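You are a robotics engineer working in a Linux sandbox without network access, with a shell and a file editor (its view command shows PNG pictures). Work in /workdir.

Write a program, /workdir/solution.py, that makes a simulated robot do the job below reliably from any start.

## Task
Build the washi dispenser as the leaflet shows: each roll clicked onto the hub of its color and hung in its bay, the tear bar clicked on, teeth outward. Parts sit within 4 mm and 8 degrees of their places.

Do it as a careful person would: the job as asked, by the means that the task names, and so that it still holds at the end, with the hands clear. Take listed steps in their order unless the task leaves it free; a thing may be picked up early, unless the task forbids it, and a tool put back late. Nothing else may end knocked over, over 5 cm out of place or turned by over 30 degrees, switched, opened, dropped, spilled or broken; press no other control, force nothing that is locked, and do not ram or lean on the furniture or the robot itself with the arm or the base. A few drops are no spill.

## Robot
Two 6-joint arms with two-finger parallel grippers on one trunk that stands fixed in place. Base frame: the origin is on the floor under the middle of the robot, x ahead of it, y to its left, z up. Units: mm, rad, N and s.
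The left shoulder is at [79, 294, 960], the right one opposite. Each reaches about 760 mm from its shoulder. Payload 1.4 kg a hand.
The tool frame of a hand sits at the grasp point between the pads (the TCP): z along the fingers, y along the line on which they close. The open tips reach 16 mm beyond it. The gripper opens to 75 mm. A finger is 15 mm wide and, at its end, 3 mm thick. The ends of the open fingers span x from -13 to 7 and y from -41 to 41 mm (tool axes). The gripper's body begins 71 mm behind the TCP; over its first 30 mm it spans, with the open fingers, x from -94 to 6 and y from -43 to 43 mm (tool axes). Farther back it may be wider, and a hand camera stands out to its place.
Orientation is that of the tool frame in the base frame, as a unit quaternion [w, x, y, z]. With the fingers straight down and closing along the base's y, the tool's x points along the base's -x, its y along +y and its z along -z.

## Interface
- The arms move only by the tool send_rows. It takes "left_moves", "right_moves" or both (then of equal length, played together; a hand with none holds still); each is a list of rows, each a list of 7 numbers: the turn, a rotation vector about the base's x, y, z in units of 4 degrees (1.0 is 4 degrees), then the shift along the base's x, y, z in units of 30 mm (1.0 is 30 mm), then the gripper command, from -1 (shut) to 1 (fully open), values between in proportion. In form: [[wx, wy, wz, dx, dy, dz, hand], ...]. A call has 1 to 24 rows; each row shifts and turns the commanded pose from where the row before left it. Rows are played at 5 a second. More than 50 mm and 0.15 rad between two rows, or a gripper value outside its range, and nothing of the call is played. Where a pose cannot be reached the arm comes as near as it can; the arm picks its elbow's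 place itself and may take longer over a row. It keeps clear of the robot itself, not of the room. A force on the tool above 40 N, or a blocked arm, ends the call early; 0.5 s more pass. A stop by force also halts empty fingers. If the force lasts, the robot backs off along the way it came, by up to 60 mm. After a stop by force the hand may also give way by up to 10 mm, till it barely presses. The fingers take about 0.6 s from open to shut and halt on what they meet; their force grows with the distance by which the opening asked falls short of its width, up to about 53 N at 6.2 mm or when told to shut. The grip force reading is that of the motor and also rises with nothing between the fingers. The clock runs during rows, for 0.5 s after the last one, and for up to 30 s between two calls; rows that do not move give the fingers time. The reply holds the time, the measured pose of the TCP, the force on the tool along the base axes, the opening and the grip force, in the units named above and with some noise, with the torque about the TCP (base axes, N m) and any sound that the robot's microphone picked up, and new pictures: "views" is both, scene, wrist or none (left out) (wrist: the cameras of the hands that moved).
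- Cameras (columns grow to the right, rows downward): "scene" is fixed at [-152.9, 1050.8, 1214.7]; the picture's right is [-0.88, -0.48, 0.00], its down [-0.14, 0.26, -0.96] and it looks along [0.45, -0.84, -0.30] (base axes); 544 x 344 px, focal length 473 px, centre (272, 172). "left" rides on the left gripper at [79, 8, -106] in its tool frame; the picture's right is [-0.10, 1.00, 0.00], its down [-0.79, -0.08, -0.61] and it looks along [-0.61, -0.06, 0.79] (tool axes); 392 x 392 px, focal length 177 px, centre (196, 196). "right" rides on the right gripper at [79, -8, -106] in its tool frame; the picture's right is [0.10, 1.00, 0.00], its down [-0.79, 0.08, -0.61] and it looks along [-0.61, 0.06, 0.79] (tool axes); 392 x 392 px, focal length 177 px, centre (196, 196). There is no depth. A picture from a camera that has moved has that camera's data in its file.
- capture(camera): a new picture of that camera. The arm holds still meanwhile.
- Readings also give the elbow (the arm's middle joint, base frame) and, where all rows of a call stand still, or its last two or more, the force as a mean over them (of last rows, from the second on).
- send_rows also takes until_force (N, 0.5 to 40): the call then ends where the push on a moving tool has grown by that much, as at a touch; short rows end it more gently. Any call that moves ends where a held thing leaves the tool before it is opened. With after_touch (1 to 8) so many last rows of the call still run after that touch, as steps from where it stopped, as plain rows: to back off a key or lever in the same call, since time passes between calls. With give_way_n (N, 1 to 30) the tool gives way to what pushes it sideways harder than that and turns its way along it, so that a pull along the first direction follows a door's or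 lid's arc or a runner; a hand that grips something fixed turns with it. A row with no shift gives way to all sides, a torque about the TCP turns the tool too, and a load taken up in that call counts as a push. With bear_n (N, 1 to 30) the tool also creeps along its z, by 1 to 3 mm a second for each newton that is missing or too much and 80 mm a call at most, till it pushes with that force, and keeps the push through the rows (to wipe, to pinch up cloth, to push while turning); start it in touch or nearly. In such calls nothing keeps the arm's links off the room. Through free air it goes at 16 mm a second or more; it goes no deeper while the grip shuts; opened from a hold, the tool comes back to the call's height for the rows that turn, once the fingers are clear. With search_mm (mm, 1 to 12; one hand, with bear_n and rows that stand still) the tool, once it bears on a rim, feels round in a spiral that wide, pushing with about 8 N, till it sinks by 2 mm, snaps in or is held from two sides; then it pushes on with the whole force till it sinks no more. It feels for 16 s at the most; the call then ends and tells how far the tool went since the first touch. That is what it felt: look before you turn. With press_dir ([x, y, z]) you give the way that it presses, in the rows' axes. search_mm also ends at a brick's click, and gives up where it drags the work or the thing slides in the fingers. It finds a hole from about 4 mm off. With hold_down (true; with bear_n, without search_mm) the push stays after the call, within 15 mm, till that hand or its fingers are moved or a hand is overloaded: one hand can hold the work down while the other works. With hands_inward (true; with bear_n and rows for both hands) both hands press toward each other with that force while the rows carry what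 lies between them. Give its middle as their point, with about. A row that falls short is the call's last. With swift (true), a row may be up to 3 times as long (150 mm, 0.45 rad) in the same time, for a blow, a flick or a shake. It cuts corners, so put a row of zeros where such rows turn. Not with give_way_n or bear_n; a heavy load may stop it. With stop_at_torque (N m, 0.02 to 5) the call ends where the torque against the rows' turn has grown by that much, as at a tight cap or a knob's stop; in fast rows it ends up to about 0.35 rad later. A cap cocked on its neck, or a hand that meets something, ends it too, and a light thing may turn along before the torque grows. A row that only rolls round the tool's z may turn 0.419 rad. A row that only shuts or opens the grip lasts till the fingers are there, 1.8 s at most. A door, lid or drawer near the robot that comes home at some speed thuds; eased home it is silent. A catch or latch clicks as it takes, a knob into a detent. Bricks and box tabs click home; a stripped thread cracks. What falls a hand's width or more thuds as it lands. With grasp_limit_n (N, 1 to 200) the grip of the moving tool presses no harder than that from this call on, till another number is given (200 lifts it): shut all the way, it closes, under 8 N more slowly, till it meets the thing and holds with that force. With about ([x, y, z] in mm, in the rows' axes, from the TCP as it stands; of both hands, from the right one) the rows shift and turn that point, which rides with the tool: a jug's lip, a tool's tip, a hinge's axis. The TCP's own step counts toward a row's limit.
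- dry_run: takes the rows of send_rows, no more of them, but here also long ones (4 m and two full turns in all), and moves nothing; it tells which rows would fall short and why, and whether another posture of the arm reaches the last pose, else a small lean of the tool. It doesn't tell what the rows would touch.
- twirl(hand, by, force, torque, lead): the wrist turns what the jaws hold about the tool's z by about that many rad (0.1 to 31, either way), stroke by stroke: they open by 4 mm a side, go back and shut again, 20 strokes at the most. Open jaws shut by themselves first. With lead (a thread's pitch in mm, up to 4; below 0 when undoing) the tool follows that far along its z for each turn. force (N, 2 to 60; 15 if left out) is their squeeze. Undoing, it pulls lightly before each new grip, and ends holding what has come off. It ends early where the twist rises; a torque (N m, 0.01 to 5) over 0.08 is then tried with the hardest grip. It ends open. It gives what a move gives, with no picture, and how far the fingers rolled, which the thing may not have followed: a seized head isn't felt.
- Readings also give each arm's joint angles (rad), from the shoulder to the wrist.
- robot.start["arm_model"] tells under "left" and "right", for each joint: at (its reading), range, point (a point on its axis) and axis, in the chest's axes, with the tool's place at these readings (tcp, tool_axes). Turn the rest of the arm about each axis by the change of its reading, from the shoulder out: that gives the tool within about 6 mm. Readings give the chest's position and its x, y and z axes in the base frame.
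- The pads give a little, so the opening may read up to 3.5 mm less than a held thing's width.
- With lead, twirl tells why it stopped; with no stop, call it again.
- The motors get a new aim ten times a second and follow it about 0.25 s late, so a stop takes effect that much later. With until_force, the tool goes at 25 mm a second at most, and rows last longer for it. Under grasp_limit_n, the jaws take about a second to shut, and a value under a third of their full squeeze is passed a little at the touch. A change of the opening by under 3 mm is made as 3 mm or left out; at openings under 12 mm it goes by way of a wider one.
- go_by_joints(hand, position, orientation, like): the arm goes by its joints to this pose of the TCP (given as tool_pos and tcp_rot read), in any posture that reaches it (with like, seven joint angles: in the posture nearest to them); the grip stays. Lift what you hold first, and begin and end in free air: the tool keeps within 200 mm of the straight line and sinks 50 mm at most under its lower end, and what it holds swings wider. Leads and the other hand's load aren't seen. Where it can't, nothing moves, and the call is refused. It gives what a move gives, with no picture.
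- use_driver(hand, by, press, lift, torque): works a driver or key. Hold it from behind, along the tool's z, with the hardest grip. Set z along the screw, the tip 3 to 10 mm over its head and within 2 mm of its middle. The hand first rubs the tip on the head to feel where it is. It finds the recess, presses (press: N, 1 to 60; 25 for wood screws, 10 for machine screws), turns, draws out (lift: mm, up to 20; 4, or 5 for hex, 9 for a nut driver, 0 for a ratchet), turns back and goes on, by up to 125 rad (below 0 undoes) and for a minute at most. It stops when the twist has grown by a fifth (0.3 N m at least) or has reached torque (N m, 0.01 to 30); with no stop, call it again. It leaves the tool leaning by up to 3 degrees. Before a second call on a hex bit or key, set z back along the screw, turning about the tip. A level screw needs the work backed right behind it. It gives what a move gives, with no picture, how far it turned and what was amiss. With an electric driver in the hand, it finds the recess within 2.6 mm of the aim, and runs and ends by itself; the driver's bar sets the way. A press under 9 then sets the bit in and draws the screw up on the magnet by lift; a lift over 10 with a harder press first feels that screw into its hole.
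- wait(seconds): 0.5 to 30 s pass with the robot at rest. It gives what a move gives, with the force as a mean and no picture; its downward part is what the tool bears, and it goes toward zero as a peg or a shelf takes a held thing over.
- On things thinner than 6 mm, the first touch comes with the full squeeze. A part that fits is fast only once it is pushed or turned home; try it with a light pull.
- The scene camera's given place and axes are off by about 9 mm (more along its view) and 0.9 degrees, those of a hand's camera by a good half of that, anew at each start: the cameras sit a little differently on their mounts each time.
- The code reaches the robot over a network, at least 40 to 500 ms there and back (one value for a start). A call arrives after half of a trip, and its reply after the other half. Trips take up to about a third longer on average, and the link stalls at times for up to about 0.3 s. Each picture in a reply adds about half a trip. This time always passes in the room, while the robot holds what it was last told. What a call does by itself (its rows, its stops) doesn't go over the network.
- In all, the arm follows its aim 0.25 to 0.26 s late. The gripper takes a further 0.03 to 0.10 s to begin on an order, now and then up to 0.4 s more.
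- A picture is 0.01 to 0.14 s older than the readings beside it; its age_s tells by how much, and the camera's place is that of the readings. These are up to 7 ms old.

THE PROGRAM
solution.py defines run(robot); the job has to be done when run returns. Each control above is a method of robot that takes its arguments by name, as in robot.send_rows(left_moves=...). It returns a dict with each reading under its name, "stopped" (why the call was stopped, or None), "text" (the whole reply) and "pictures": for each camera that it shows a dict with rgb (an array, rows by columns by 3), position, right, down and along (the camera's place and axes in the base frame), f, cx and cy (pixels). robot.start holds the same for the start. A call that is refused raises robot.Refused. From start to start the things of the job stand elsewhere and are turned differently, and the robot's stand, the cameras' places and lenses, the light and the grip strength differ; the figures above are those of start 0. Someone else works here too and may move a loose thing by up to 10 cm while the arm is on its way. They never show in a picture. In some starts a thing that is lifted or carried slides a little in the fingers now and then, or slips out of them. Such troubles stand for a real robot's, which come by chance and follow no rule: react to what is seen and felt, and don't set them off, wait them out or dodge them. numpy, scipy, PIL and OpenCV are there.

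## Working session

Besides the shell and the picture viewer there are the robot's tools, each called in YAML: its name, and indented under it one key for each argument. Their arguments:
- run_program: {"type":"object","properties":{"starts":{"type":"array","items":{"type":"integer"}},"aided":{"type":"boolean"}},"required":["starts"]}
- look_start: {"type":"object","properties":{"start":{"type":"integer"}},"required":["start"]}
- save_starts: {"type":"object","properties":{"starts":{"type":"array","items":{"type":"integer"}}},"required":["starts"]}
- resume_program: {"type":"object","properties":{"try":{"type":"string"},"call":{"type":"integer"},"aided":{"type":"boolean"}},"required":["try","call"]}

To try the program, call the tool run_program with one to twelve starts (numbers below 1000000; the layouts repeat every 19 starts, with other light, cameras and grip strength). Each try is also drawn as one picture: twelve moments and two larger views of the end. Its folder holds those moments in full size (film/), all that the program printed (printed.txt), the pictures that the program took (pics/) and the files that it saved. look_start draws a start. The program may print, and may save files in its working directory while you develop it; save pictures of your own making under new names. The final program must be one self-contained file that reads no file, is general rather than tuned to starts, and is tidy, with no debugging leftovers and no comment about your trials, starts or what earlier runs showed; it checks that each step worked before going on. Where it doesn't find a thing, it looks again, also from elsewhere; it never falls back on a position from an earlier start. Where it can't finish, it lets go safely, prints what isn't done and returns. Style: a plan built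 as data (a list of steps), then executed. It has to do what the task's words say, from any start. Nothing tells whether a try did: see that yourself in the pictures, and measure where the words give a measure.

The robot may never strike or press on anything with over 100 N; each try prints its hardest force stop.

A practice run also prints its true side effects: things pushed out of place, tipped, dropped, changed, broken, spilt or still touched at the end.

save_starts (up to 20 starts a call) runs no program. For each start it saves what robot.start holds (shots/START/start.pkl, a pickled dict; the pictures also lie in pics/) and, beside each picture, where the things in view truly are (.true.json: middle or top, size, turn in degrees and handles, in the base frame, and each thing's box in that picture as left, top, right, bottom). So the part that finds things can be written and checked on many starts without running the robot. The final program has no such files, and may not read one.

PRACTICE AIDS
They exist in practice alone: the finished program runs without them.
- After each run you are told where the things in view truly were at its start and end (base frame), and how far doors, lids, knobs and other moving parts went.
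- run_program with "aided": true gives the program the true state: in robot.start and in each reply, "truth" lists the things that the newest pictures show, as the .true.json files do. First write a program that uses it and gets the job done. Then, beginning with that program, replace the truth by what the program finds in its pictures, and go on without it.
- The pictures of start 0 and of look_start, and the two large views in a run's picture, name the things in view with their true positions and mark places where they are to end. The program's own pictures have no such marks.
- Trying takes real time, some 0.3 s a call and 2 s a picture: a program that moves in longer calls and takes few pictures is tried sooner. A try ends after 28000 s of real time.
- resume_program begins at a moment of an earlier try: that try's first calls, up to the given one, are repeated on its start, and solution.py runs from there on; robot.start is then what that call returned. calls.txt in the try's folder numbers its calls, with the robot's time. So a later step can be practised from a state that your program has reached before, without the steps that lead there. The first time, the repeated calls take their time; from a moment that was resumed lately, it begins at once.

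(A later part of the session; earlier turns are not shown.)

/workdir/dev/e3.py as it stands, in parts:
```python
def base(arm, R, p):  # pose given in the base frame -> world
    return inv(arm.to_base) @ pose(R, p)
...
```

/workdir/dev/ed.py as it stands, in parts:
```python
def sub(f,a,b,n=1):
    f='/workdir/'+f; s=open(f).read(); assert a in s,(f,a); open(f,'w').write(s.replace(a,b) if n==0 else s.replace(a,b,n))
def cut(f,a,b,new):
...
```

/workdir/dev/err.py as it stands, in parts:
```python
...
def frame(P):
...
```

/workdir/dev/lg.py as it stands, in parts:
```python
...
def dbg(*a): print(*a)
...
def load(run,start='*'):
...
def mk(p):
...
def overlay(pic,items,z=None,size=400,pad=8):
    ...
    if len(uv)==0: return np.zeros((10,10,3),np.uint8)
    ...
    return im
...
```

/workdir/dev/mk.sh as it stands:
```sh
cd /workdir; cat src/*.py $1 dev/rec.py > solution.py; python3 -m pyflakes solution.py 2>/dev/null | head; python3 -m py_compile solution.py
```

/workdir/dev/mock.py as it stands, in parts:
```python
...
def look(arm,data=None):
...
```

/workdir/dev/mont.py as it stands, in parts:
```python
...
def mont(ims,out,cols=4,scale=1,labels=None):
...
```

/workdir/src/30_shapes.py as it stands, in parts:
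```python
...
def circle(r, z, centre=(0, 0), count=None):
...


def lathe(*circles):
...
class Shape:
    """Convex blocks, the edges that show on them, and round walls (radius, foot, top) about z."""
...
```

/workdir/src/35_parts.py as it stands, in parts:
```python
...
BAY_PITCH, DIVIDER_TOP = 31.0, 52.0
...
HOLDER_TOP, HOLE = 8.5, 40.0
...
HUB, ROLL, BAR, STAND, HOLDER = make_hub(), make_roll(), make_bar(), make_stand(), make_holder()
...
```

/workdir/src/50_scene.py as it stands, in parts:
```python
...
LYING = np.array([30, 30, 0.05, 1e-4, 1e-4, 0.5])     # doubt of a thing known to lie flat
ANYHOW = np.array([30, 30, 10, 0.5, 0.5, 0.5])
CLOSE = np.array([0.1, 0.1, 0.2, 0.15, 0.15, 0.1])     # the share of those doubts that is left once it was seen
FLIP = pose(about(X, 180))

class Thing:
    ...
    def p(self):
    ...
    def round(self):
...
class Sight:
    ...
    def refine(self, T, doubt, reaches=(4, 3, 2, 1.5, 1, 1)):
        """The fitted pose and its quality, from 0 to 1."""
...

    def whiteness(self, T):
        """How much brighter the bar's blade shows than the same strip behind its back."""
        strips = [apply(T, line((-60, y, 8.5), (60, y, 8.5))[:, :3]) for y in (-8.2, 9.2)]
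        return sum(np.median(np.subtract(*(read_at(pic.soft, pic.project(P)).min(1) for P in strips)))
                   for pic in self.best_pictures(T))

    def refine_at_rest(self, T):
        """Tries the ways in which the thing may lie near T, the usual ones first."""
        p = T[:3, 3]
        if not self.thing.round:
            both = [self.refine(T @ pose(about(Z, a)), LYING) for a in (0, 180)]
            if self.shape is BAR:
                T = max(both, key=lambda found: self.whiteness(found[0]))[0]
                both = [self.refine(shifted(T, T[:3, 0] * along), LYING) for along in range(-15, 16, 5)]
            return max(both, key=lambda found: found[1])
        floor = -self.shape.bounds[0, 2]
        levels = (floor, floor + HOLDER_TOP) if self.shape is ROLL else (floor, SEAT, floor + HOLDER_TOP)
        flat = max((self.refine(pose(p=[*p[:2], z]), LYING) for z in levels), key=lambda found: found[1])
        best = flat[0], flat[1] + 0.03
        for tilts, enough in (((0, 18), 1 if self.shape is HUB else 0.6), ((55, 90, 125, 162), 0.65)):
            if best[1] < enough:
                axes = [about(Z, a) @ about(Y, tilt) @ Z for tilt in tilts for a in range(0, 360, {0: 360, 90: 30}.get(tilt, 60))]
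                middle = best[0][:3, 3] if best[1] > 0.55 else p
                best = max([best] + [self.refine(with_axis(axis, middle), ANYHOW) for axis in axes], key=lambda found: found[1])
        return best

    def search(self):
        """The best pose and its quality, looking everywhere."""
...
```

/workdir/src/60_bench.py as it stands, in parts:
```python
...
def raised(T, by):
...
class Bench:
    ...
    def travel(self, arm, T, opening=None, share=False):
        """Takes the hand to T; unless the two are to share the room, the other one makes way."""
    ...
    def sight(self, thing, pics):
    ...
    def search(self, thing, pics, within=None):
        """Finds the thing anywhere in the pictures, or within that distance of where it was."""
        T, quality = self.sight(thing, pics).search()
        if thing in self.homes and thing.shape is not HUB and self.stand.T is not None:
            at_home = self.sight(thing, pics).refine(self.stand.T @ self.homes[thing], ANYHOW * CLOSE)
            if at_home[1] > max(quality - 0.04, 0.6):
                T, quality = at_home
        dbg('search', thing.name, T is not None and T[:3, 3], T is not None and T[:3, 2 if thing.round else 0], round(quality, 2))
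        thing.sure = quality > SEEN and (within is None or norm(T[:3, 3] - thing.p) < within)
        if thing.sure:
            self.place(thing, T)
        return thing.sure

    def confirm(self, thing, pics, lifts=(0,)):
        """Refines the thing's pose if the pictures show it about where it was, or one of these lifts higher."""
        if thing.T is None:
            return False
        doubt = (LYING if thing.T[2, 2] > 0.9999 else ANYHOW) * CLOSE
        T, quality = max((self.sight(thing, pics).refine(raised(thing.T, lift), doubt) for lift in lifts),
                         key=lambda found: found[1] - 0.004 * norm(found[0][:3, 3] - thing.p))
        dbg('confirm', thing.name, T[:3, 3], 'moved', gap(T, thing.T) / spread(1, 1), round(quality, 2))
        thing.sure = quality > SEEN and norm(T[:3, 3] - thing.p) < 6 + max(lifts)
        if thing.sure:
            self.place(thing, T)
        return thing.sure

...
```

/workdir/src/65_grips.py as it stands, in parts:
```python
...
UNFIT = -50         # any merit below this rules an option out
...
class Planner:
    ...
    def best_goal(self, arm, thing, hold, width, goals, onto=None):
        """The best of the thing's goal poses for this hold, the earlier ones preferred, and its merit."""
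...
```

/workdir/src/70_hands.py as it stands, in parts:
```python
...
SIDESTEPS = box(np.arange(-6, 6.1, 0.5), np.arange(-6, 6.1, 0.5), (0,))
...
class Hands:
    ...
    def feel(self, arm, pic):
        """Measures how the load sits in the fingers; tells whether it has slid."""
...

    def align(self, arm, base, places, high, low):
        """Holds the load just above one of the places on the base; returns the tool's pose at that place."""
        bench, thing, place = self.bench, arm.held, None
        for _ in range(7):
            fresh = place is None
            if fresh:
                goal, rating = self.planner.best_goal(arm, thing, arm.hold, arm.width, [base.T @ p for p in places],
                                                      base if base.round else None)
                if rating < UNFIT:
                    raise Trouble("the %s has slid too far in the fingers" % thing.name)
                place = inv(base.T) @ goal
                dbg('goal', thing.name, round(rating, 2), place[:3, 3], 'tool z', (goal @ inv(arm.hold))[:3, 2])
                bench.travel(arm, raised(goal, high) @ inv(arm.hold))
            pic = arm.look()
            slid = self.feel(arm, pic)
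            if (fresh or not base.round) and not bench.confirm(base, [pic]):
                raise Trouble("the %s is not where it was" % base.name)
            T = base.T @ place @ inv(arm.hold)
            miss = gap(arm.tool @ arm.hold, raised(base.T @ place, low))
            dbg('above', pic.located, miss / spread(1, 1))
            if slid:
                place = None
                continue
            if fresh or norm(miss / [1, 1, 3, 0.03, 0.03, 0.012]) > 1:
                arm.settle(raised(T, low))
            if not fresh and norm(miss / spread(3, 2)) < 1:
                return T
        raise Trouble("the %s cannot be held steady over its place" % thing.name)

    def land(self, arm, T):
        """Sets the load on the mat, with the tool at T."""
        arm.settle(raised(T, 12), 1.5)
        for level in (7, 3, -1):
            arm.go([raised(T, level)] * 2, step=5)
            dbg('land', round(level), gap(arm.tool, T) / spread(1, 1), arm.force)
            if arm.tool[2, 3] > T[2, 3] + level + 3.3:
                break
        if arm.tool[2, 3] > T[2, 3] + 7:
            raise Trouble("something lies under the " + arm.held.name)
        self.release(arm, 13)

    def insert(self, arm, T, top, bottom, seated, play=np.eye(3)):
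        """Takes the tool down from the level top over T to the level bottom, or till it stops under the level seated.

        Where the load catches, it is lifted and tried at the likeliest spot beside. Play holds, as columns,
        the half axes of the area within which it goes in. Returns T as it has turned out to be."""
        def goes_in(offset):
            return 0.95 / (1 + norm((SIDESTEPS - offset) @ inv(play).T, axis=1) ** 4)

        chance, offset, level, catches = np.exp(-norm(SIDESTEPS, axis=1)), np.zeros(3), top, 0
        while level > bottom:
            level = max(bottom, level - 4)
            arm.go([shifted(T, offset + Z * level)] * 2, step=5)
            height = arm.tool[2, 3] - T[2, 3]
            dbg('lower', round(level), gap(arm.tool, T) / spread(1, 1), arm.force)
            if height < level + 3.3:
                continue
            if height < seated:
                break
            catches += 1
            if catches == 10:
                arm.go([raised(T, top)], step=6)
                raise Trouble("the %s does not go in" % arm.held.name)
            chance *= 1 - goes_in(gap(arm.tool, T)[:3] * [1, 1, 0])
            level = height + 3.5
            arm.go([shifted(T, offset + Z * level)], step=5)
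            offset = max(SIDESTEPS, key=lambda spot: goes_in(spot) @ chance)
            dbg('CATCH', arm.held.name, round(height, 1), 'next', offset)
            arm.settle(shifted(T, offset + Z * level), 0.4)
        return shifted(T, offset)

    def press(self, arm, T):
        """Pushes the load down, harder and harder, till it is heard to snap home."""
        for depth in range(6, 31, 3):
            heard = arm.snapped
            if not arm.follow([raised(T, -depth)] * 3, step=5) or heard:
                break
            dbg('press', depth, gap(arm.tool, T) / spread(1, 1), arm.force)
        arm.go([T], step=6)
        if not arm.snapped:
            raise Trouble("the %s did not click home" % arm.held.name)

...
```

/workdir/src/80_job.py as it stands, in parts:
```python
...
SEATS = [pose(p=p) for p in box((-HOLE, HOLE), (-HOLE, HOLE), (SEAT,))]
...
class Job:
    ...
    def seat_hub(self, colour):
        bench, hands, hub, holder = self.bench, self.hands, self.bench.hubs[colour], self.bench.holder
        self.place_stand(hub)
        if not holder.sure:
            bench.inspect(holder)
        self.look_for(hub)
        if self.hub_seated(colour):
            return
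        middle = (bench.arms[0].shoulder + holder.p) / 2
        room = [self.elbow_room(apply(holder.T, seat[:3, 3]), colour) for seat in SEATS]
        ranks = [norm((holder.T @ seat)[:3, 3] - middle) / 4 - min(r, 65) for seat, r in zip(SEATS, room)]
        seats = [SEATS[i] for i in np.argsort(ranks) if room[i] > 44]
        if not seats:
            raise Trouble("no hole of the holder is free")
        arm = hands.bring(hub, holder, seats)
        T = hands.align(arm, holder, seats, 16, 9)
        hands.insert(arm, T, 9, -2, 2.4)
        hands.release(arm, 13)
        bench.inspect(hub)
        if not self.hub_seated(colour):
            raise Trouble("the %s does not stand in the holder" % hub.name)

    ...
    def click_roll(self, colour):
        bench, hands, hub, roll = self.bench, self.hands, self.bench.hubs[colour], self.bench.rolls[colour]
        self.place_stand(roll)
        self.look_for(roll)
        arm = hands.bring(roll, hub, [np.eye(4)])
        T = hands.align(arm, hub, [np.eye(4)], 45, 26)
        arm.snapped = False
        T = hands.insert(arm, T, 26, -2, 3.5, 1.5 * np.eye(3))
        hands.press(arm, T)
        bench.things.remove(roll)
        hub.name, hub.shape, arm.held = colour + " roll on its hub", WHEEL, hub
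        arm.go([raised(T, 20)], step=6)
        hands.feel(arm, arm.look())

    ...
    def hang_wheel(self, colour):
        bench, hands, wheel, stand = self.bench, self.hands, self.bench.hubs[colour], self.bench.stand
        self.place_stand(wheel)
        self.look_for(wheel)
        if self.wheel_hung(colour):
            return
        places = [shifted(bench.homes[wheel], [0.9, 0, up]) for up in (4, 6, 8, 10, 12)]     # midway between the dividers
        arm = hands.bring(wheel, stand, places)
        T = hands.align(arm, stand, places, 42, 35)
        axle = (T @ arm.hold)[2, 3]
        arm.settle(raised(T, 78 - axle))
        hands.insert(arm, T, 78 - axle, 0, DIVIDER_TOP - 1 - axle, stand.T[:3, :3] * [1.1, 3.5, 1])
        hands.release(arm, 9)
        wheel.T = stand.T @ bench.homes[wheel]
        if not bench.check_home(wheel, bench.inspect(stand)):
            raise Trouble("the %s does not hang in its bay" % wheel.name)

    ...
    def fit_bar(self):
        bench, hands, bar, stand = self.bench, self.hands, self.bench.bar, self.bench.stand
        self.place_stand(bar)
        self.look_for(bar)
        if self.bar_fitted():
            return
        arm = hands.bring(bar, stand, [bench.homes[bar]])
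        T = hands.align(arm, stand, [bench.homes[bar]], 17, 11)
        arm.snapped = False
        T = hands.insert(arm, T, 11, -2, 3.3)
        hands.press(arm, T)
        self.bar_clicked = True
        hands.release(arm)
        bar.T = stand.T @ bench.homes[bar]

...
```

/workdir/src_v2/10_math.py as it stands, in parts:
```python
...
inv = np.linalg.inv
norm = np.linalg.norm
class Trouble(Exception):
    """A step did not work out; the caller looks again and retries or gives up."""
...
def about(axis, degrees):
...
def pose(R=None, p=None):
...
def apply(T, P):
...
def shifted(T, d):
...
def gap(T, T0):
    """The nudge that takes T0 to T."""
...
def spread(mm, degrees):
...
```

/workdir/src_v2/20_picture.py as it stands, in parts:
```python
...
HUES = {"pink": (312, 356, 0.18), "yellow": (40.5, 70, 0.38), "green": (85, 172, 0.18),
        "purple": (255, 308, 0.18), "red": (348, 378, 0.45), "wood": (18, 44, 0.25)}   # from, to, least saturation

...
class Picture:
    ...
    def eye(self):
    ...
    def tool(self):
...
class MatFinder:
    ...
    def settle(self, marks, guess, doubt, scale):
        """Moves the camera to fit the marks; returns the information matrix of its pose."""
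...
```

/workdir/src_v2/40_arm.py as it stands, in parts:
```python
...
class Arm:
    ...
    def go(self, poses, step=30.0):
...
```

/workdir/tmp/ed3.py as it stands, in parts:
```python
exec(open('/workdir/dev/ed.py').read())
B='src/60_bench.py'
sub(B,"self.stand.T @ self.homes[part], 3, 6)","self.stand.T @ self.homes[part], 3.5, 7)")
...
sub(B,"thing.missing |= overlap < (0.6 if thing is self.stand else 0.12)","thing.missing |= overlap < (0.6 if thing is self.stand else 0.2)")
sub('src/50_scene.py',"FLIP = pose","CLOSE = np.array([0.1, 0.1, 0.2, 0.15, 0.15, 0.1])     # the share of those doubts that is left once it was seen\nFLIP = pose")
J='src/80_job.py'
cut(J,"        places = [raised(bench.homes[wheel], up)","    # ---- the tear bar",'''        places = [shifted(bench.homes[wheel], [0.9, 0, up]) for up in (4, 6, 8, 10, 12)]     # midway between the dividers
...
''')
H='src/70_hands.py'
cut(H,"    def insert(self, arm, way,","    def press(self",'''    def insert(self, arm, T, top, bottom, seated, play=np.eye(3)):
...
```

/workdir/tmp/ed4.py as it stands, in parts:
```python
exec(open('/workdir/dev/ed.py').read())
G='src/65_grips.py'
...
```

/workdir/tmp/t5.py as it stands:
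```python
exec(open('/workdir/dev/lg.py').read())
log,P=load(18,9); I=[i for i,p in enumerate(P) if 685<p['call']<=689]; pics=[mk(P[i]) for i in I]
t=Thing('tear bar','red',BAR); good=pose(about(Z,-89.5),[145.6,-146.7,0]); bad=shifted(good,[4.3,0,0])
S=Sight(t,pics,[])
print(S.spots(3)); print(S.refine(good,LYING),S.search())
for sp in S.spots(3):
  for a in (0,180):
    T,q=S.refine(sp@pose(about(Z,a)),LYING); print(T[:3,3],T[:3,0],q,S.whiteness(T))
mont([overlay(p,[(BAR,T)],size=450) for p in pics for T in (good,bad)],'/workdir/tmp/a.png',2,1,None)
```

```bash
cd /workdir; cat > tmp/t6.py <<'EOF'
exec(open('/workdir/dev/err.py').read().split("if __name__")[0])
import re
ims=[];lab=[]
for run,s in [(18,x) for x in (1,7,9,12,13,14,15,16,17)]:
    log,P=load(run,s); L=open(f'/workdir/runs/{run:03d}_start{s}/dbg.txt').read().split('\n'); F,_,_=frame(P)
    holds=[]; i=-1
    for nm,kw,r in log:
        if nm=='note:pic': i+=1
        if nm=='note:feel': holds.append((i,kw))
    for k,l in enumerate(L):
        if re.match(r'c\d+ goal \w+ hub',l):
            name=' '.join(l.split()[2:4]); j=next(j for j in range(k,len(L)) if ' lower ' in L[j]); c=int(L[j].split()[0][1:])
            e=next(e for e in range(j,len(L)) if 'search' in L[e] or 'travel' in L[e]); n=sum('CATCH' in x for x in L[j:e])
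            last=[x for x in L[j:e] if ' lower ' in x][-1]; off=np.array(re.findall(r'\[(.*?)\]',last)[0].split(),float)
            i,kw=[(i,kw) for i,kw in holds if P[i]['call']<c][-1]; p=P[i]; tool=p['T']@inv(p['mount']); est=tool@kw['hold']; Hd=dict(P[i+1]['things'])['holder']
            seat=min((Hd@k_ for k_ in SEATS),key=lambda T:norm(T[:2,3]-est[:2,3]))
            after=[dict(q['things'])[name] for q in P[i+3:i+4] if name in dict(q['things'])]
            tr={t['name']:t for t in p['truth']}; te=est[:3,3]-apply(F,tr[name]['centre']) if name in tr else None
            print(s,name[:4],p['side'][0],'n',n,'off',off[:2],'in tool',(np.r_[off[:2],0]@tool[:3,:3])[:2],'lean %d'%np.degrees(np.arccos(-tool[2,2])),'est-true',te,'tilt',tr.get(name,{}).get('tilt'),'after-seat',(after[0][:2,3]-seat[:2,3]) if after else None,p['located'])
            if n>4: ims.append(overlay(mk(p),[(HUB,est),(Shape([lathe((4,0),(4,1))],[circle(4,HOLDER_TOP,q[:2,3]) for q in SEATS]),Hd)],size=440,pad=10)); lab.append(f'{s} {name}')
mont(ims,'/workdir/tmp/a.png',3,1,lab)
EOF
python3 tmp/t6.py
```

```text
1 pink l n 0 off [-0.73 -0.47] in tool [ 0.72 -0.47] lean 11 est-true [-0.1  -0.02  0.06] tilt 1 after-seat [-0.26 -0.09] True
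1 yell l n 7 off [-2.23 -1.32] in tool [ 2.2  -1.32] lean 10 est-true [-0.33 -0.61 -0.27] tilt 0 after-seat [-0.71  0.31] True
1 gree l n 0 off [-0.46  0.09] in tool [ 0.09 -0.46] lean 10 est-true [-0.69 -0.21  0.27] tilt 1 after-seat [ 0.65 -0.05] True
1 purp l n 0 off [ 0.45 -0.1 ] in tool [-0.44 -0.1 ] lean 11 est-true [ 0.39 -0.32 -0.28] tilt 0 after-seat [ 0.62 -0.51] True
7 pink l n 7 off [-1.53  1.61] in tool [ 1.58 -1.54] lean 10 est-true [-0.19  0.21 -0.25] tilt 0 after-seat [-0.22 -0.22] True
7 yell l n 0 off [-0.02 -0.53] in tool [ 0.02 -0.53] lean 9 est-true [-0.49 -0.53  0.79] tilt 0 after-seat [0.5  0.36] True
7 gree l n 0 off [0.48 0.41] in tool [-0.62 -0.05] lean 7 est-true [-0.12 -0.31  0.09] tilt 0 after-seat [0.55 0.05] True
7 purp l n 0 off [-0.08  0.95] in tool [0.08 0.95] lean 10 est-true [-0.08  0.09  0.71] tilt 0 after-seat [ 0.15 -0.4 ] True
9 pink l n 1 off [-0.44  0.11] in tool [-0.01 -0.45] lean 9 est-true [0.08 0.13 0.01] tilt 0 after-seat [ 0.49 -0.54] True
9 yell l n 9 off [-1.64  3.09] in tool [ 2.52 -2.38] lean 10 est-true [ 0.53 -0.22  0.53] tilt 0 after-seat [-0.86  0.91] True
9 gree l n 1 off [-0.67 -1.76] in tool [-0.76 -1.72] lean 10 est-true [-0.48 -0.07  0.23] tilt 0 after-seat [0.15 0.12] True
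9 purp l n 0 off [-0.91  0.12] in tool [-0.12 -0.91] lean 10 est-true [ 0.1   0.36 -0.11] tilt 0 after-seat [ 0.09 -0.53] True
12 pink l n 0 off [-0.46  0.26] in tool [-0.   -0.53] lean 9 est-true [-0.08  0.49 -0.02] tilt 0 after-seat [ 0.49 -0.7 ] True
12 yell l n 0 off [-0.27  0.16] in tool [0.27 0.16] lean 10 est-true [-0.04 -0.29  0.55] tilt 0 after-seat [0.55 0.08] True
12 gree l n 0 off [-0.23 -0.26] in tool [ 0.22 -0.26] lean 10 est-true [-0.52 -0.3   0.28] tilt 0 after-seat [-0.04  0.05] True
12 purp l n 0 off [ 0.21 -0.38] in tool [-0.37  0.21] lean 10 est-true [-0.28  0.5  -0.05] tilt 0 after-seat [ 0.36 -0.86] True
13 pink l n 0 off [-0.43  0.2 ] in tool [0.27 0.39] lean 9 est-true [-0.27  0.2  -0.03] tilt 0 after-seat [0.75 0.14] True
13 yell l n 0 off [0.4 0.4] in tool [0.39 0.4 ] lean 10 est-true [-0.42 -0.5   0.07] tilt 0 after-seat [0.38 0.21] True
13 gree l n 0 off [-0.2  -0.32] in tool [-0.32 -0.2 ] lean 10 est-true [ 0.15  0.39 -0.53] tilt 0 after-seat [0.32 0.88] True
13 purp l n 0 off [-0.68  0.21] in tool [ 0.02 -0.71] lean 9 est-true [-0.78 -0.31  0.16] tilt 0 after-seat [-0.49  0.68] True
14 pink l n 0 off [-0.27 -0.45] in tool [-0.12 -0.51] lean 10 est-true [-0.47  0.49 -0.27] tilt 0 after-seat [0.71 0.64] True
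14 yell l n 1 off [-0.11  1.02] in tool [ 0.81 -0.61] lean 10 est-true [-0.16  0.15  0.23] tilt 0 after-seat [0.49 0.26] True
14 gree l n 0 off [0.36 0.17] in tool [0.07 0.39] lean 10 est-true [-0.01 -0.05 -0.58] tilt 0 after-seat [0.58 0.93] True
14 purp l n 0 off [-1.15  0.17] in tool [ 1.15 -0.13] lean 6 est-true [ 0.02 -0.4  -0.23] tilt 0 after-seat [-0.31  2.31] True
15 pink l n 0 off [ 0.11 -0.53] in tool [-0.47  0.24] lean 10 est-true [-0.2  -0.09  0.29] tilt 1 after-seat [0.73 0.65] True
15 yell l n 0 off [0.48 0.33] in tool [0.52 0.25] lean 12 est-true [0.98 0.95 0.59] tilt 2 after-seat [-0.15  1.  ] True
15 gree l n 0 off [-0.62  0.4 ] in tool [ 0.22 -0.7 ] lean 10 est-true [-0.32  0.66  0.84] tilt 0 after-seat [-0.72  0.85] True
15 purp l n 0 off [0.76 0.21] in tool [0.55 0.55] lean 10 est-true [0.02 0.36 0.81] tilt 1 after-seat [0.08 0.96] True
16 pink l n 0 off [-0.48  0.61] in tool [0.47 0.61] lean 10 est-true [-0.08  0.01  0.46] tilt 0 after-seat [-0.23  0.84] True
16 yell l n 0 off [-0.9   0.84] in tool [ 1.15 -0.36] lean 11 est-true [-0.45  0.9   0.2 ] tilt 0 after-seat [-0.4  -0.27] True
16 gree l n 0 off [ 0.06 -0.27] in tool [ 0.08 -0.26] lean 9 est-true [-0.99 -0.41  0.43] tilt 0 after-seat [0.21 0.36] True
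16 purp l n 0 off [-0.67 -0.05] in tool [ 0.55 -0.37] lean 9 est-true [-0.13 -0.07  0.16] tilt 0 after-seat [ 0.11 -0.44] True
17 pink l n 0 off [0.04 0.13] in tool [0.03 0.13] lean 16 est-true [ 0.46 -0.09 -0.16] tilt 1 after-seat [0.63 0.72] True
17 yell l n 0 off [-0.82 -0.51] in tool [ 0.91 -0.28] lean 10 est-true [-0.46 -0.09  0.67] tilt 1 after-seat [ 0.12 -0.46] True
17 gree l n 0 off [-0.4   0.11] in tool [ 0.11 -0.4 ] lean 9 est-true [-0.19 -0.06  0.14] tilt 0 after-seat [ 0.4  -0.18] True
17 purp l n 0 off [0.5  0.25] in tool [-0.46 -0.31] lean 9 est-true [ 0.45 -0.5   0.37] tilt 0 after-seat [0.12 0.16] True
```

View /workdir/tmp/a.png

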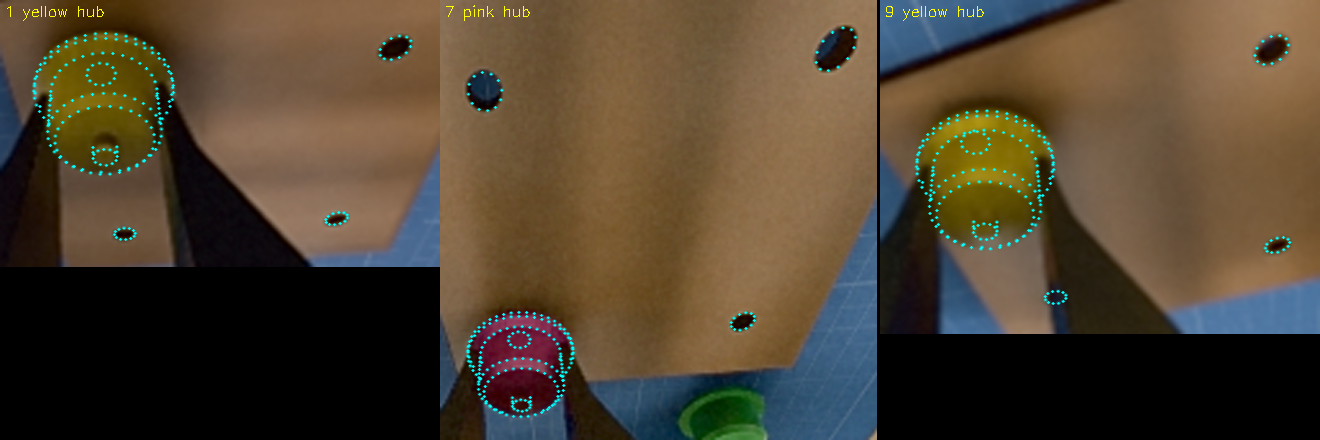

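```bash
cd /workdir; cat > tmp/t7.py <<'EOF'
exec(open('/workdir/dev/err.py').read().split("if __name__")[0])
import re
for s,name in ((9,'yellow hub'),(7,'pink hub')):
    log,P=load(18,s); L=open(f'/workdir/runs/018_start{s}/dbg.txt').read().split('\n'); F,_,_=frame(P)
    calls=[x for x in log[1:] if not x[0].startswith('note')]
    k=next(k for k,l in enumerate(L) if re.match(r'c\d+ goal '+name,l))
    for l in L[k:k+34]:
        if any(w in l for w in (' above ',' lower ',' feel ')):
            c=int(l.split()[0][1:]); tr={t['name']:t for t in calls[c-1][2].get('truth') or []}
            print(l[:110], tr[name]['centre'] if name in tr else None, tr[name].get('tilt') if name in tr else None, tr['hub holder']['centre'] if 'hub holder' in tr else None)
        if 'search' in l: break
EOF
python3 tmp/t7.py
```

```text
c215 feel yellow hub [-0.68  0.02 12.01] [ 0.11  0.01 -0.35 -0.02 -0.07  0.  ] 0.69 27.1 [405.0, 248.0, 783.0] 0 [445.0, 208.0, 752.0]
c215 above True [1.2  1.09 8.71 0.19 0.06 0.21] [405.0, 248.0, 783.0] 0 [445.0, 208.0, 752.0]
c221 feel yellow hub [-0.78  0.02 12.1 ] [-0.1   0.01  0.09 -0.04 -0.19  0.01] 0.7 27.1 [406.0, 246.0, 775.0] 0 [445.0, 208.0, 752.0]
c221 above True [ 2.25 -1.57  0.52 -0.13 -0.53  0.  ] [406.0, 246.0, 775.0] 0 [445.0, 208.0, 752.0]
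c224 lower 5 [-0.78  0.18  5.56 -0.    0.21  0.15] [-1.5 -0.4  0.4] [404.0, 246.0, 771.0] 0 [445.0, 208.0, 752.0]
c225 lower 1 [-0.94  0.91  4.65 -0.07  0.29  0.15] [-1.1  0.  13.5] [404.0, 246.0, 771.0] 0 [445.0, 208.0, 752.0]
c232 lower 4 [ 0.48  0.27  5.42  0.12 -0.14  0.02] [-2.4 -0.2  5. ] [406.0, 246.0, 771.0] 0 [445.0, 208.0, 752.0]
c233 lower 0 [ 0.52  0.59  4.87  0.07  0.1  -0.  ] [-2.9  0.5  9.7] [406.0, 246.0, 771.0] 0 [445.0, 208.0, 752.0]
c238 lower 4 [ 0.18 -0.65  6.   -0.02  0.02 -0.16] [-0.8  0.1  1.4] [405.0, 246.0, 772.0] 0 [445.0, 208.0, 752.0]
c239 lower 0 [-0.21 -0.85  4.79 -0.02  0.04  0.  ] [-2.2 -0.4 11. ] [405.0, 246.0, 771.0] 0 [445.0, 208.0, 752.0]
c246 lower 4 [ 0.68 -0.65  5.37  0.07  0.11 -0.  ] [-2.8  0.8  4.3] [406.0, 246.0, 771.0] 0 [445.0, 208.0, 752.0]
c247 lower 0 [ 0.51 -0.43  4.76 -0.    0.19 -0.01] [-0.3 -0.2 12.3] [406.0, 246.0, 771.0] 0 [445.0, 208.0, 752.0]
c254 lower 4 [-1.2  -0.65  5.35 -0.01  0.23  0.31] [0.3 0.5 5. ] [404.0, 246.0, 771.0] 0 [445.0, 208.0, 752.0]
c255 lower 0 [-1.73 -0.03  4.9  -0.08 -0.4   0.44] [ 2.4 -1.4 13.5] [404.0, 246.0, 771.0] 0 [445.0, 208.0, 752.0]
c262 lower 4 [ 1.81 -0.12  5.47  0.    0.17 -0.17] [-1.4  0.4  4.1] [407.0, 246.0, 771.0] 0 [445.0, 208.0, 752.0]
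c263 lower 0 [ 1.82  0.2   4.76  0.    0.19 -0.01] [-3.7 -0.2 12.4] [407.0, 246.0, 771.0] 0 [445.0, 208.0, 752.0]
c270 lower 4 [ 1.28  2.77  5.78  0.02  0.17 -0.  ] [ 0.  -0.4  0.9] [406.0, 248.0, 771.0] 0 [445.0, 208.0, 752.0]
c271 lower 0 [ 0.99  2.67  4.88  0.02  0.17 -0.  ] [ 2.  -1.2 11.5] [406.0, 248.0, 771.0] 0 [445.0, 208.0, 752.0]
c278 lower 4 [ 0.95 -1.98  5.3  -0.03  0.01 -0.32] [0.4 0.2 5.6] [406.0, 245.0, 771.0] 0 [445.0, 208.0, 752.0]
c279 lower 0 [ 0.54 -2.11  4.67  0.13  0.02 -0.16] [ 0.   0.8 12.2] [406.0, 245.0, 771.0] 0 [445.0, 208.0, 752.0]
c286 lower 4 [-1.07 -2.5   5.71 -0.13 -0.    0.16] [0.  0.5 4.1] [404.0, 244.0, 771.0] 0 [445.0, 208.0, 752.0]
c287 lower 0 [-1.34 -1.98  4.71 -0.12 -0.01  0.16] [-0.6 -0.1 12.1] [404.0, 244.0, 771.0] 0 [445.0, 208.0, 752.0]
c53 feel pink hub [-2.64  0.06 12.39] [-0.39 -0.02  0.43 -0.1  -0.36  0.02] 0.76 27.3 [420.0, 169.0, 784.0] 0 [460.0, 210.0, 752.0]
c53 above True [-0.71 -0.22  9.31 -0.28  0.28  0.07] [420.0, 169.0, 784.0] 0 [460.0, 210.0, 752.0]
c59 feel pink hub [-2.59  0.08 12.36] [ 0.05  0.03 -0.04  0.07  0.21 -0.01] 0.73 27.3 [423.0, 171.0, 775.0] 1 [460.0, 210.0, 752.0]
c59 above True [ 2.49  1.63 -0.27  0.54 -0.08  0.18] [423.0, 171.0, 775.0] 1 [460.0, 210.0, 752.0]
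c65 feel pink hub [-2.61  0.07 12.38] [-0.02 -0.02  0.03 -0.08  0.1   0.02] 0.74 27.3 [421.0, 170.0, 774.0] 0 [460.0, 210.0, 752.0]
c65 above True [ 0.44  0.74 -1.25  0.38  0.09 -0.28] [421.0, 170.0, 774.0] 0 [460.0, 210.0, 752.0]
c68 lower 5 [ 0.16  0.22  6.82  0.08 -0.41  0.14] [0.6 0.4 1.1] [422.0, 169.0, 773.0] 0 [460.0, 210.0, 752.0]
c69 lower 1 [-0.33 -0.07  4.9   0.08 -0.25  0.13] [0.1 0.  6.8] [422.0, 169.0, 771.0] 0 [460.0, 210.0, 752.0]
c76 lower 4 [ 1.31 -0.69  5.56  0.32 -0.03 -0.05] [-1.6  0.2  1. ] [423.0, 169.0, 772.0] 0 [460.0, 210.0, 752.0]
c77 lower 0 [ 0.9  -0.38  4.56  0.32 -0.03 -0.05] [-0.2  0.6  9.4] [423.0, 169.0, 771.0] 0 [460.0, 210.0, 752.0]
c84 lower 4 [-0.02  1.45  5.12 -0.15 -0.17  0.12] [0.8 0.2 3.5] [422.0, 170.0, 771.0] 0 [460.0, 210.0, 752.0]
c85 lower 0 [-0.09  1.54  4.27  0.01  0.15  0.09] [-3.3  0.7 11.6] [422.0, 170.0, 771.0] 0 [460.0, 210.0, 752.0]
c92 lower 4 [-1.5  -1.28  5.27 -0.09  0.06  0.02] [-0.8  0.8  4.2] [420.0, 167.0, 771.0] 0 [460.0, 210.0, 752.0]
c93 lower 0 [-1.39 -0.47  4.36  0.    0.15  0.09] [ 0.4  0.1 11.4] [420.0, 167.0, 771.0] 0 [460.0, 210.0, 752.0]
c100 lower 4 [-1.17 -2.02  5.21  0.48  0.31  0.08] [-3.1  0.7  3.6] [421.0, 167.0, 771.0] 1 [460.0, 210.0, 752.0]
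c101 lower 0 [-1.47 -1.61  4.41  0.48  0.31  0.08] [ 1.2  0.  12.8] [421.0, 167.0, 771.0] 1 [460.0, 210.0, 752.0]
c108 lower 4 [ 1.4   1.05  5.3  -0.07 -0.09  0.11] [ 0.2 -0.2  4.8] [423.0, 169.0, 771.0] 0 [460.0, 210.0, 752.0]
c109 lower 0 [1.21 0.33 4.36 0.08 0.08 0.26] [-3.7  1.5 11.2] [423.0, 169.0, 771.0] 0 [460.0, 210.0, 752.0]
c112 lower 4 [ 0.39 -2.38  5.37 -0.08 -0.09  0.11] [-0.7 -0.9  5.2] [422.0, 167.0, 771.0] 0 [460.0, 210.0, 752.0]
c113 lower 0 [ 0.09 -2.28  4.36 -0.   -0.01  0.11] [ 0.1  0.2 10.3] [422.0, 167.0, 771.0] 0 [460.0, 210.0, 752.0]
c120 lower 4 [-1.52  1.77  4.72 -0.39 -0.11 -0.05] [ 1.2 -1.2  0.9] [420.0, 169.0, 771.0] 0 [460.0, 210.0, 752.0]
c121 lower 0 [-1.52  1.6   0.7  -0.31 -0.02 -0.06] [-2.4  0.   1.3] [420.0, 170.0, 767.0] 0 [460.0, 210.0, 752.0]
```

```bash
cd /workdir; cat > tmp/ed5.py <<'EOF'
exec(open('/workdir/dev/ed.py').read())
H='src/70_hands.py'
cut(H,"    def align(self, arm","    def land(self",'''    def align(self, arm, base, places, high):
        """Holds the load that high above one of the places on the base; returns that place, turned to suit the hold."""
        bench, thing = self.bench, arm.held
        for _ in range(5):
            goal, rating = self.planner.best_goal(arm, thing, arm.hold, arm.width, [base.T @ p for p in places],
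                                                  base if base.round else None)
            if rating < UNFIT:
                raise Trouble("the %s has slid too far in the fingers" % thing.name)
            place = inv(base.T) @ goal
            dbg('goal', thing.name, round(rating, 2), place[:3, 3], 'tool z', (goal @ inv(arm.hold))[:3, 2])
            bench.travel(arm, raised(goal, high) @ inv(arm.hold))
            pic = arm.look()
            slid = self.feel(arm, pic)
            if not bench.confirm(base, [pic]):
                raise Trouble("the %s is not where it was" % base.name)
            if not slid:
                return place
        raise Trouble("the %s cannot be held steady over its place" % thing.name)

    def miss(self, arm, base, place):
        """How far the load is seen to be from its place on the base."""
        pic = arm.look()
        self.feel(arm, pic)
        if not base.round and not self.bench.confirm(base, [pic]):
            raise Trouble("the %s is not where it was" % base.name)
        dbg('miss', pic.located, gap(arm.tool @ arm.hold, base.T @ place) / spread(1, 1))
        return gap(arm.tool @ arm.hold, base.T @ place)

    def steer(self, arm, base, place, offset, play):
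        """Brings the load to that offset from its place, by sight: the readings don't show the joints' backlash."""
        for _ in range(6):
            arm.settle(shifted(base.T @ place, offset) @ inv(arm.hold), 0.4)
            miss = self.miss(arm, base, place) - np.r_[offset, 0, 0, 0]
            if norm(np.r_[inv(play) @ (miss[:3] * [1, 1, 0.15]), miss[3:] / [0.06, 0.06, 0.025]]) < 0.65:
                break

''')
cut(H,"    def insert(self, arm, T,","    def press(self",'''    def insert(self, arm, base, place, levels, play=np.eye(3)):
        """Takes the load down to its place on the base; returns the tool's pose there.

        Levels are the heights at which it starts, under which a stop means that it is in, and at which it ends.
        Where it catches, it is lifted and tried at the likeliest spot beside. Play holds, as columns,
        the half axes of the area within which it goes in."""
        def goes_in(offset):
            return 0.85 / (1 + norm((SIDESTEPS - offset) @ inv(play).T, axis=1) ** 4)

        level, seated, bottom = levels
        chance, offset = np.exp(-norm(SIDESTEPS, axis=1) / 0.8), np.zeros(3)
        for _ in range(10):
            self.steer(arm, base, place, offset + Z * level, play)
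            T = shifted(base.T @ place, offset) @ inv(arm.hold)
            height = level
            while level > bottom and height < level + 3.3:
                level = max(bottom, level - 4)
                arm.go([raised(T, level)] * 2, step=5)
                height = arm.tool[2, 3] - T[2, 3]
                dbg('lower', round(level), gap(arm.tool, shifted(T, -offset)) / spread(1, 1), arm.force)
            if height < max(seated, level + 3.3):
                return T
            chance *= 1 - goes_in(self.miss(arm, base, place)[:3] * [1, 1, 0])
            level = arm.tool[2, 3] - T[2, 3] + 3.5
            arm.go([raised(T, level)], step=5)
            offset = max(SIDESTEPS, key=lambda spot: goes_in(spot) @ chance)
            dbg('CATCH', arm.held.name, round(height, 1), 'next', offset)
        arm.go([raised(T, levels[0])], step=6)
        raise Trouble("the %s does not go in" % arm.held.name)

''')
J='src/80_job.py'
sub(J,'''        T = hands.align(arm, holder, seats, 16, 9)
        hands.insert(arm, T, 9, -2, 2.4)
''','''        hands.insert(arm, holder, hands.align(arm, holder, seats, 16), (9, 2.4, -2))
''')
sub(J,'''        T = hands.align(arm, hub, [np.eye(4)], 45, 26)
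        arm.snapped = False
        T = hands.insert(arm, T, 26, -2, 3.5, 1.5 * np.eye(3))
''','''        arm.snapped = False
        T = hands.insert(arm, hub, hands.align(arm, hub, [np.eye(4)], 45), (26, 3.5, -2), 1.5 * np.eye(3))
''')
sub(J,'''        T = hands.align(arm, stand, places, 42, 35)
        axle = (T @ arm.hold)[2, 3]
        arm.settle(raised(T, 78 - axle))
        hands.insert(arm, T, 78 - axle, 0, DIVIDER_TOP - 1 - axle, stand.T[:3, :3] * [1.1, 3.5, 1])
''','''        place = hands.align(arm, stand, places, 42)
        levels = 78 - place[2, 3], DIVIDER_TOP - 1 - place[2, 3], 0
        hands.insert(arm, stand, place, levels, stand.T[:3, :3] * [1.1, 3.5, 1])
''')
sub(J,'''        T = hands.align(arm, stand, [bench.homes[bar]], 17, 11)
        arm.snapped = False
        T = hands.insert(arm, T, 11, -2, 3.3)
''','''        arm.snapped = False
        T = hands.insert(arm, stand, hands.align(arm, stand, [bench.homes[bar]], 17), (11, 3.3, -2))
''')
B='src/60_bench.py'
cut(B,"        T, quality = self.sight(thing, pics).search()","        dbg('search'",'''        sight, guesses = self.sight(thing, pics), [] if thing.T is None else [thing.T]
        if thing in self.homes and thing.shape is not HUB and self.stand.T is not None:
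            guesses.append(self.stand.T @ self.homes[thing])
        T, quality = sight.search()
        for found in map(sight.refine_near, guesses):
            if found[1] > max(quality - 0.02, 0.6):
                T, quality = found
''')
sub(B,'''        doubt = (LYING if thing.T[2, 2] > 0.9999 else ANYHOW) * CLOSE
        T, quality = max((self.sight(thing, pics).refine(raised(thing.T, lift), doubt) for lift in lifts),
''','''        T, quality = max((self.sight(thing, pics).refine_near(raised(thing.T, lift)) for lift in lifts),
''')
S='src/50_scene.py'
sub(S,"CLOSE = np.array([0.1, 0.1, 0.2, 0.15, 0.15, 0.1])     # the share of those doubts that is left once it was seen\n","")
sub(S,'''    def whiteness(self''','''    def refine_near(self, T):
        """The same for a pose that is about right."""
        return self.refine(T, (LYING if T[2, 2] > 0.9999 else ANYHOW) * [0.1, 0.1, 0.2, 0.15, 0.15, 0.1])

    def whiteness(self''')
cut(S,"            both = [self.refine(T @ pose(about(Z, a)), LYING) for a in (0, 180)]","        floor = ",'''            asides = (-4, 0, 4) if self.shape is BAR else (0,)
            tries = [self.refine(T @ pose(about(Z, a), Y * aside), LYING) for a in (0, 180) for aside in asides]
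            if self.shape is BAR:
                T = max(tries, key=lambda found: found[1] + np.clip(self.whiteness(found[0]) / 500, -0.3, 0.3))[0]
                tries = [self.refine(T @ pose(p=X * along), LYING) for along in range(-15, 16, 5)]
            return max(tries, key=lambda found: found[1])
''')
sub('src/20_picture.py','"purple": (255, 308','"purple": (248, 308')
EOF
python3 tmp/ed5.py; python3 tmp/t5.py | sed -n 10,18p | tail -5; python3 dev/mock.py "[0,1,5,9]"; grep -n "miss\|lower" tmp/mock/5_5.txt | head -12; cat dev/catch.py
```

```text
       [   0.  ,    0.  ,    0.  ,    1.  ]]), np.float64(0.8772686463013983)) (array([[   0.01,    1.  ,    0.  ,  145.47],
       [  -1.  ,    0.01,    0.  , -146.7 ],
       [   0.  ,   -0.  ,    1.  ,    0.  ],
       [   0.  ,    0.  ,    0.  ,    1.  ]]), np.float64(0.8772813601389631))
[ 148.88 -146.83    0.  ] [ 0.05  1.   -0.  ] 0.5344464460535929 -153.57704
0 0 OK 546 25s st2
1 1 OK 551 23s st1
5 5 OK 452 22s st0
9 9 OK 455 21s st0
49:c43 miss True [0. 0. 9. 0. 0. 0.]
50:c44 lower 5 [-0. -0.  5.  0.  0.  0.] [0 0 0]
51:c45 lower 1 [-0.  0.  1.  0.  0.  0.] [0 0 0]
52:c46 lower -2 [-0.  0.  0.  0.  0.  0.] [0 0 0]
75:c69 miss True [-0.  0. 26.  0. -0.  0.]
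76:c70 lower 22 [ 0. -0. 22.  0. -0. -0.] [0 0 0]
77:c71 lower 18 [ 0. -0. 18.  0. -0. -0.] [0 0 0]
78:c72 lower 14 [-0.  0. 14.  0. -0. -0.] [0 0 0]
79:c73 lower 10 [-0. -0. 10.  0. -0. -0.] [0 0 0]
80:c74 lower 6 [ 0.  0.  6.  0. -0. -0.] [0 0 0]
81:c75 lower 2 [-0. -0.  2.  0. -0. -0.] [0 0 0]
82:c76 lower -2 [ 0. -0.  0.  0. -0. -0.] [0 0 0]
import sys,re,glob,numpy as np
for d in sorted(glob.glob('/workdir/runs/%s_start*'%sys.argv[1])):
    L=open(d+'/dbg.txt',errors='ignore').read().split('\n'); seq=[]; name=''; yaw=0
    def flush():
        if any('!' in s for s in seq) and re.search(sys.argv[2],name): print(d[-7:],name[:18],goal,' '.join(seq))
    for i,l in enumerate(L):
        if ' goal ' in l: flush(); seq=[]; name=l.split('goal ')[1].split(' -')[0]; goal=re.findall(r'\[(.*?)\]',l)[0].split()[2]
        if 'search stand' in l: v=list(map(float,re.findall(r'\[(.*?)\]',l)[1].split())); yaw=np.arctan2(v[1],v[0])
        if ' lower ' in l:
            v=np.array(list(map(float,re.findall(r'\[(.*?)\]',l)[0].split()))); f=list(map(float,re.findall(r'\[(.*?)\]',l)[1].split()))
            if 'on its' in name: c,s=np.cos(yaw),np.sin(yaw); v[:2]=c*v[0]+s*v[1],-s*v[0]+c*v[1]
            c='CATCH' in L[i+1] or 'CATCH' in L[i+2] and 'lower' not in L[i+1]
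            lev=int(l.split()[2])
            if c or 'lower' not in L[i+1] or len(sys.argv)>3: seq.append('%s(%.1f %.1f %.1f/%d f%.0f)'%('!' if c else '',*v[:3],lev,f[2]))
    flush()
```

```bash
cd /workdir; grep -a -n "left the tool" -B6 -A10 runs/017_start10/dbg.txt | cut -c1-190; sh dev/mk.sh dev/none.py
```

```text
833-c1087 closed 18.0 18 53.9 [ 1.86  0.66 -0.18]
834-c1089 feel pink roll on its hub [-0.11 -0.1  29.72] [ 1.34 -0.1   0.45 -0.17  0.    0.13] 0.63 18.0
835-c1089 rest pink roll on its hub -50 False
836-c1089 rest pink roll on its hub -50 False
837-c1089 pass 43 1131 -0.95 [ 16.7  119.58  56.32] axis [0.14 0.47 0.87] giver [ 0.76  0.52 -0.39] taker [ 0.03 -0.44 -0.9 ]
838-c1089 travel right [ -5.71 103.92  67.97] level 107 29 0
839:c1090 EXTRA {'stopped': 'stopped in row 15 (right hand): the held thing left the tool; the commanded pose is now the measured one', 'heard': 'pop', 'stopped in row 15 (right hand)': 'the
840:c1090 TROUBLE the right hand was stopped on its way: stopped in row 15 (right hand): the held thing left the tool; the commanded pose is now the measured one
841-c1094 STEP find the parts 1734.1
842-c1094 travel right [-147.79 -457.16  203.16] level 129 31 0
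843-c1096 travel left [90.99 -0.53 95.24] level 95 30 0
844-c1099 travel left [77.31 -5.3  95.24] level 95 14 0
845-c1101 search pink roll on its hub [145.42  69.33  14.17] [0.39 0.   0.92] 0.41
846-c1101 travel left [90.99 -0.53 95.24] level 93 14 0
847-c1103 travel left [77.31 -5.3  95.24] level 92 14 0
848-c1105 search pink roll on its hub [145.87  69.33  13.59] [ 0.41 -0.    0.91] 0.42
849-c1105 travel left [-18.11 224.02 178.  ] level 93 22 0
850-c1107 travel left [ 73.02 216.81 149.67] level 150 13 0
```

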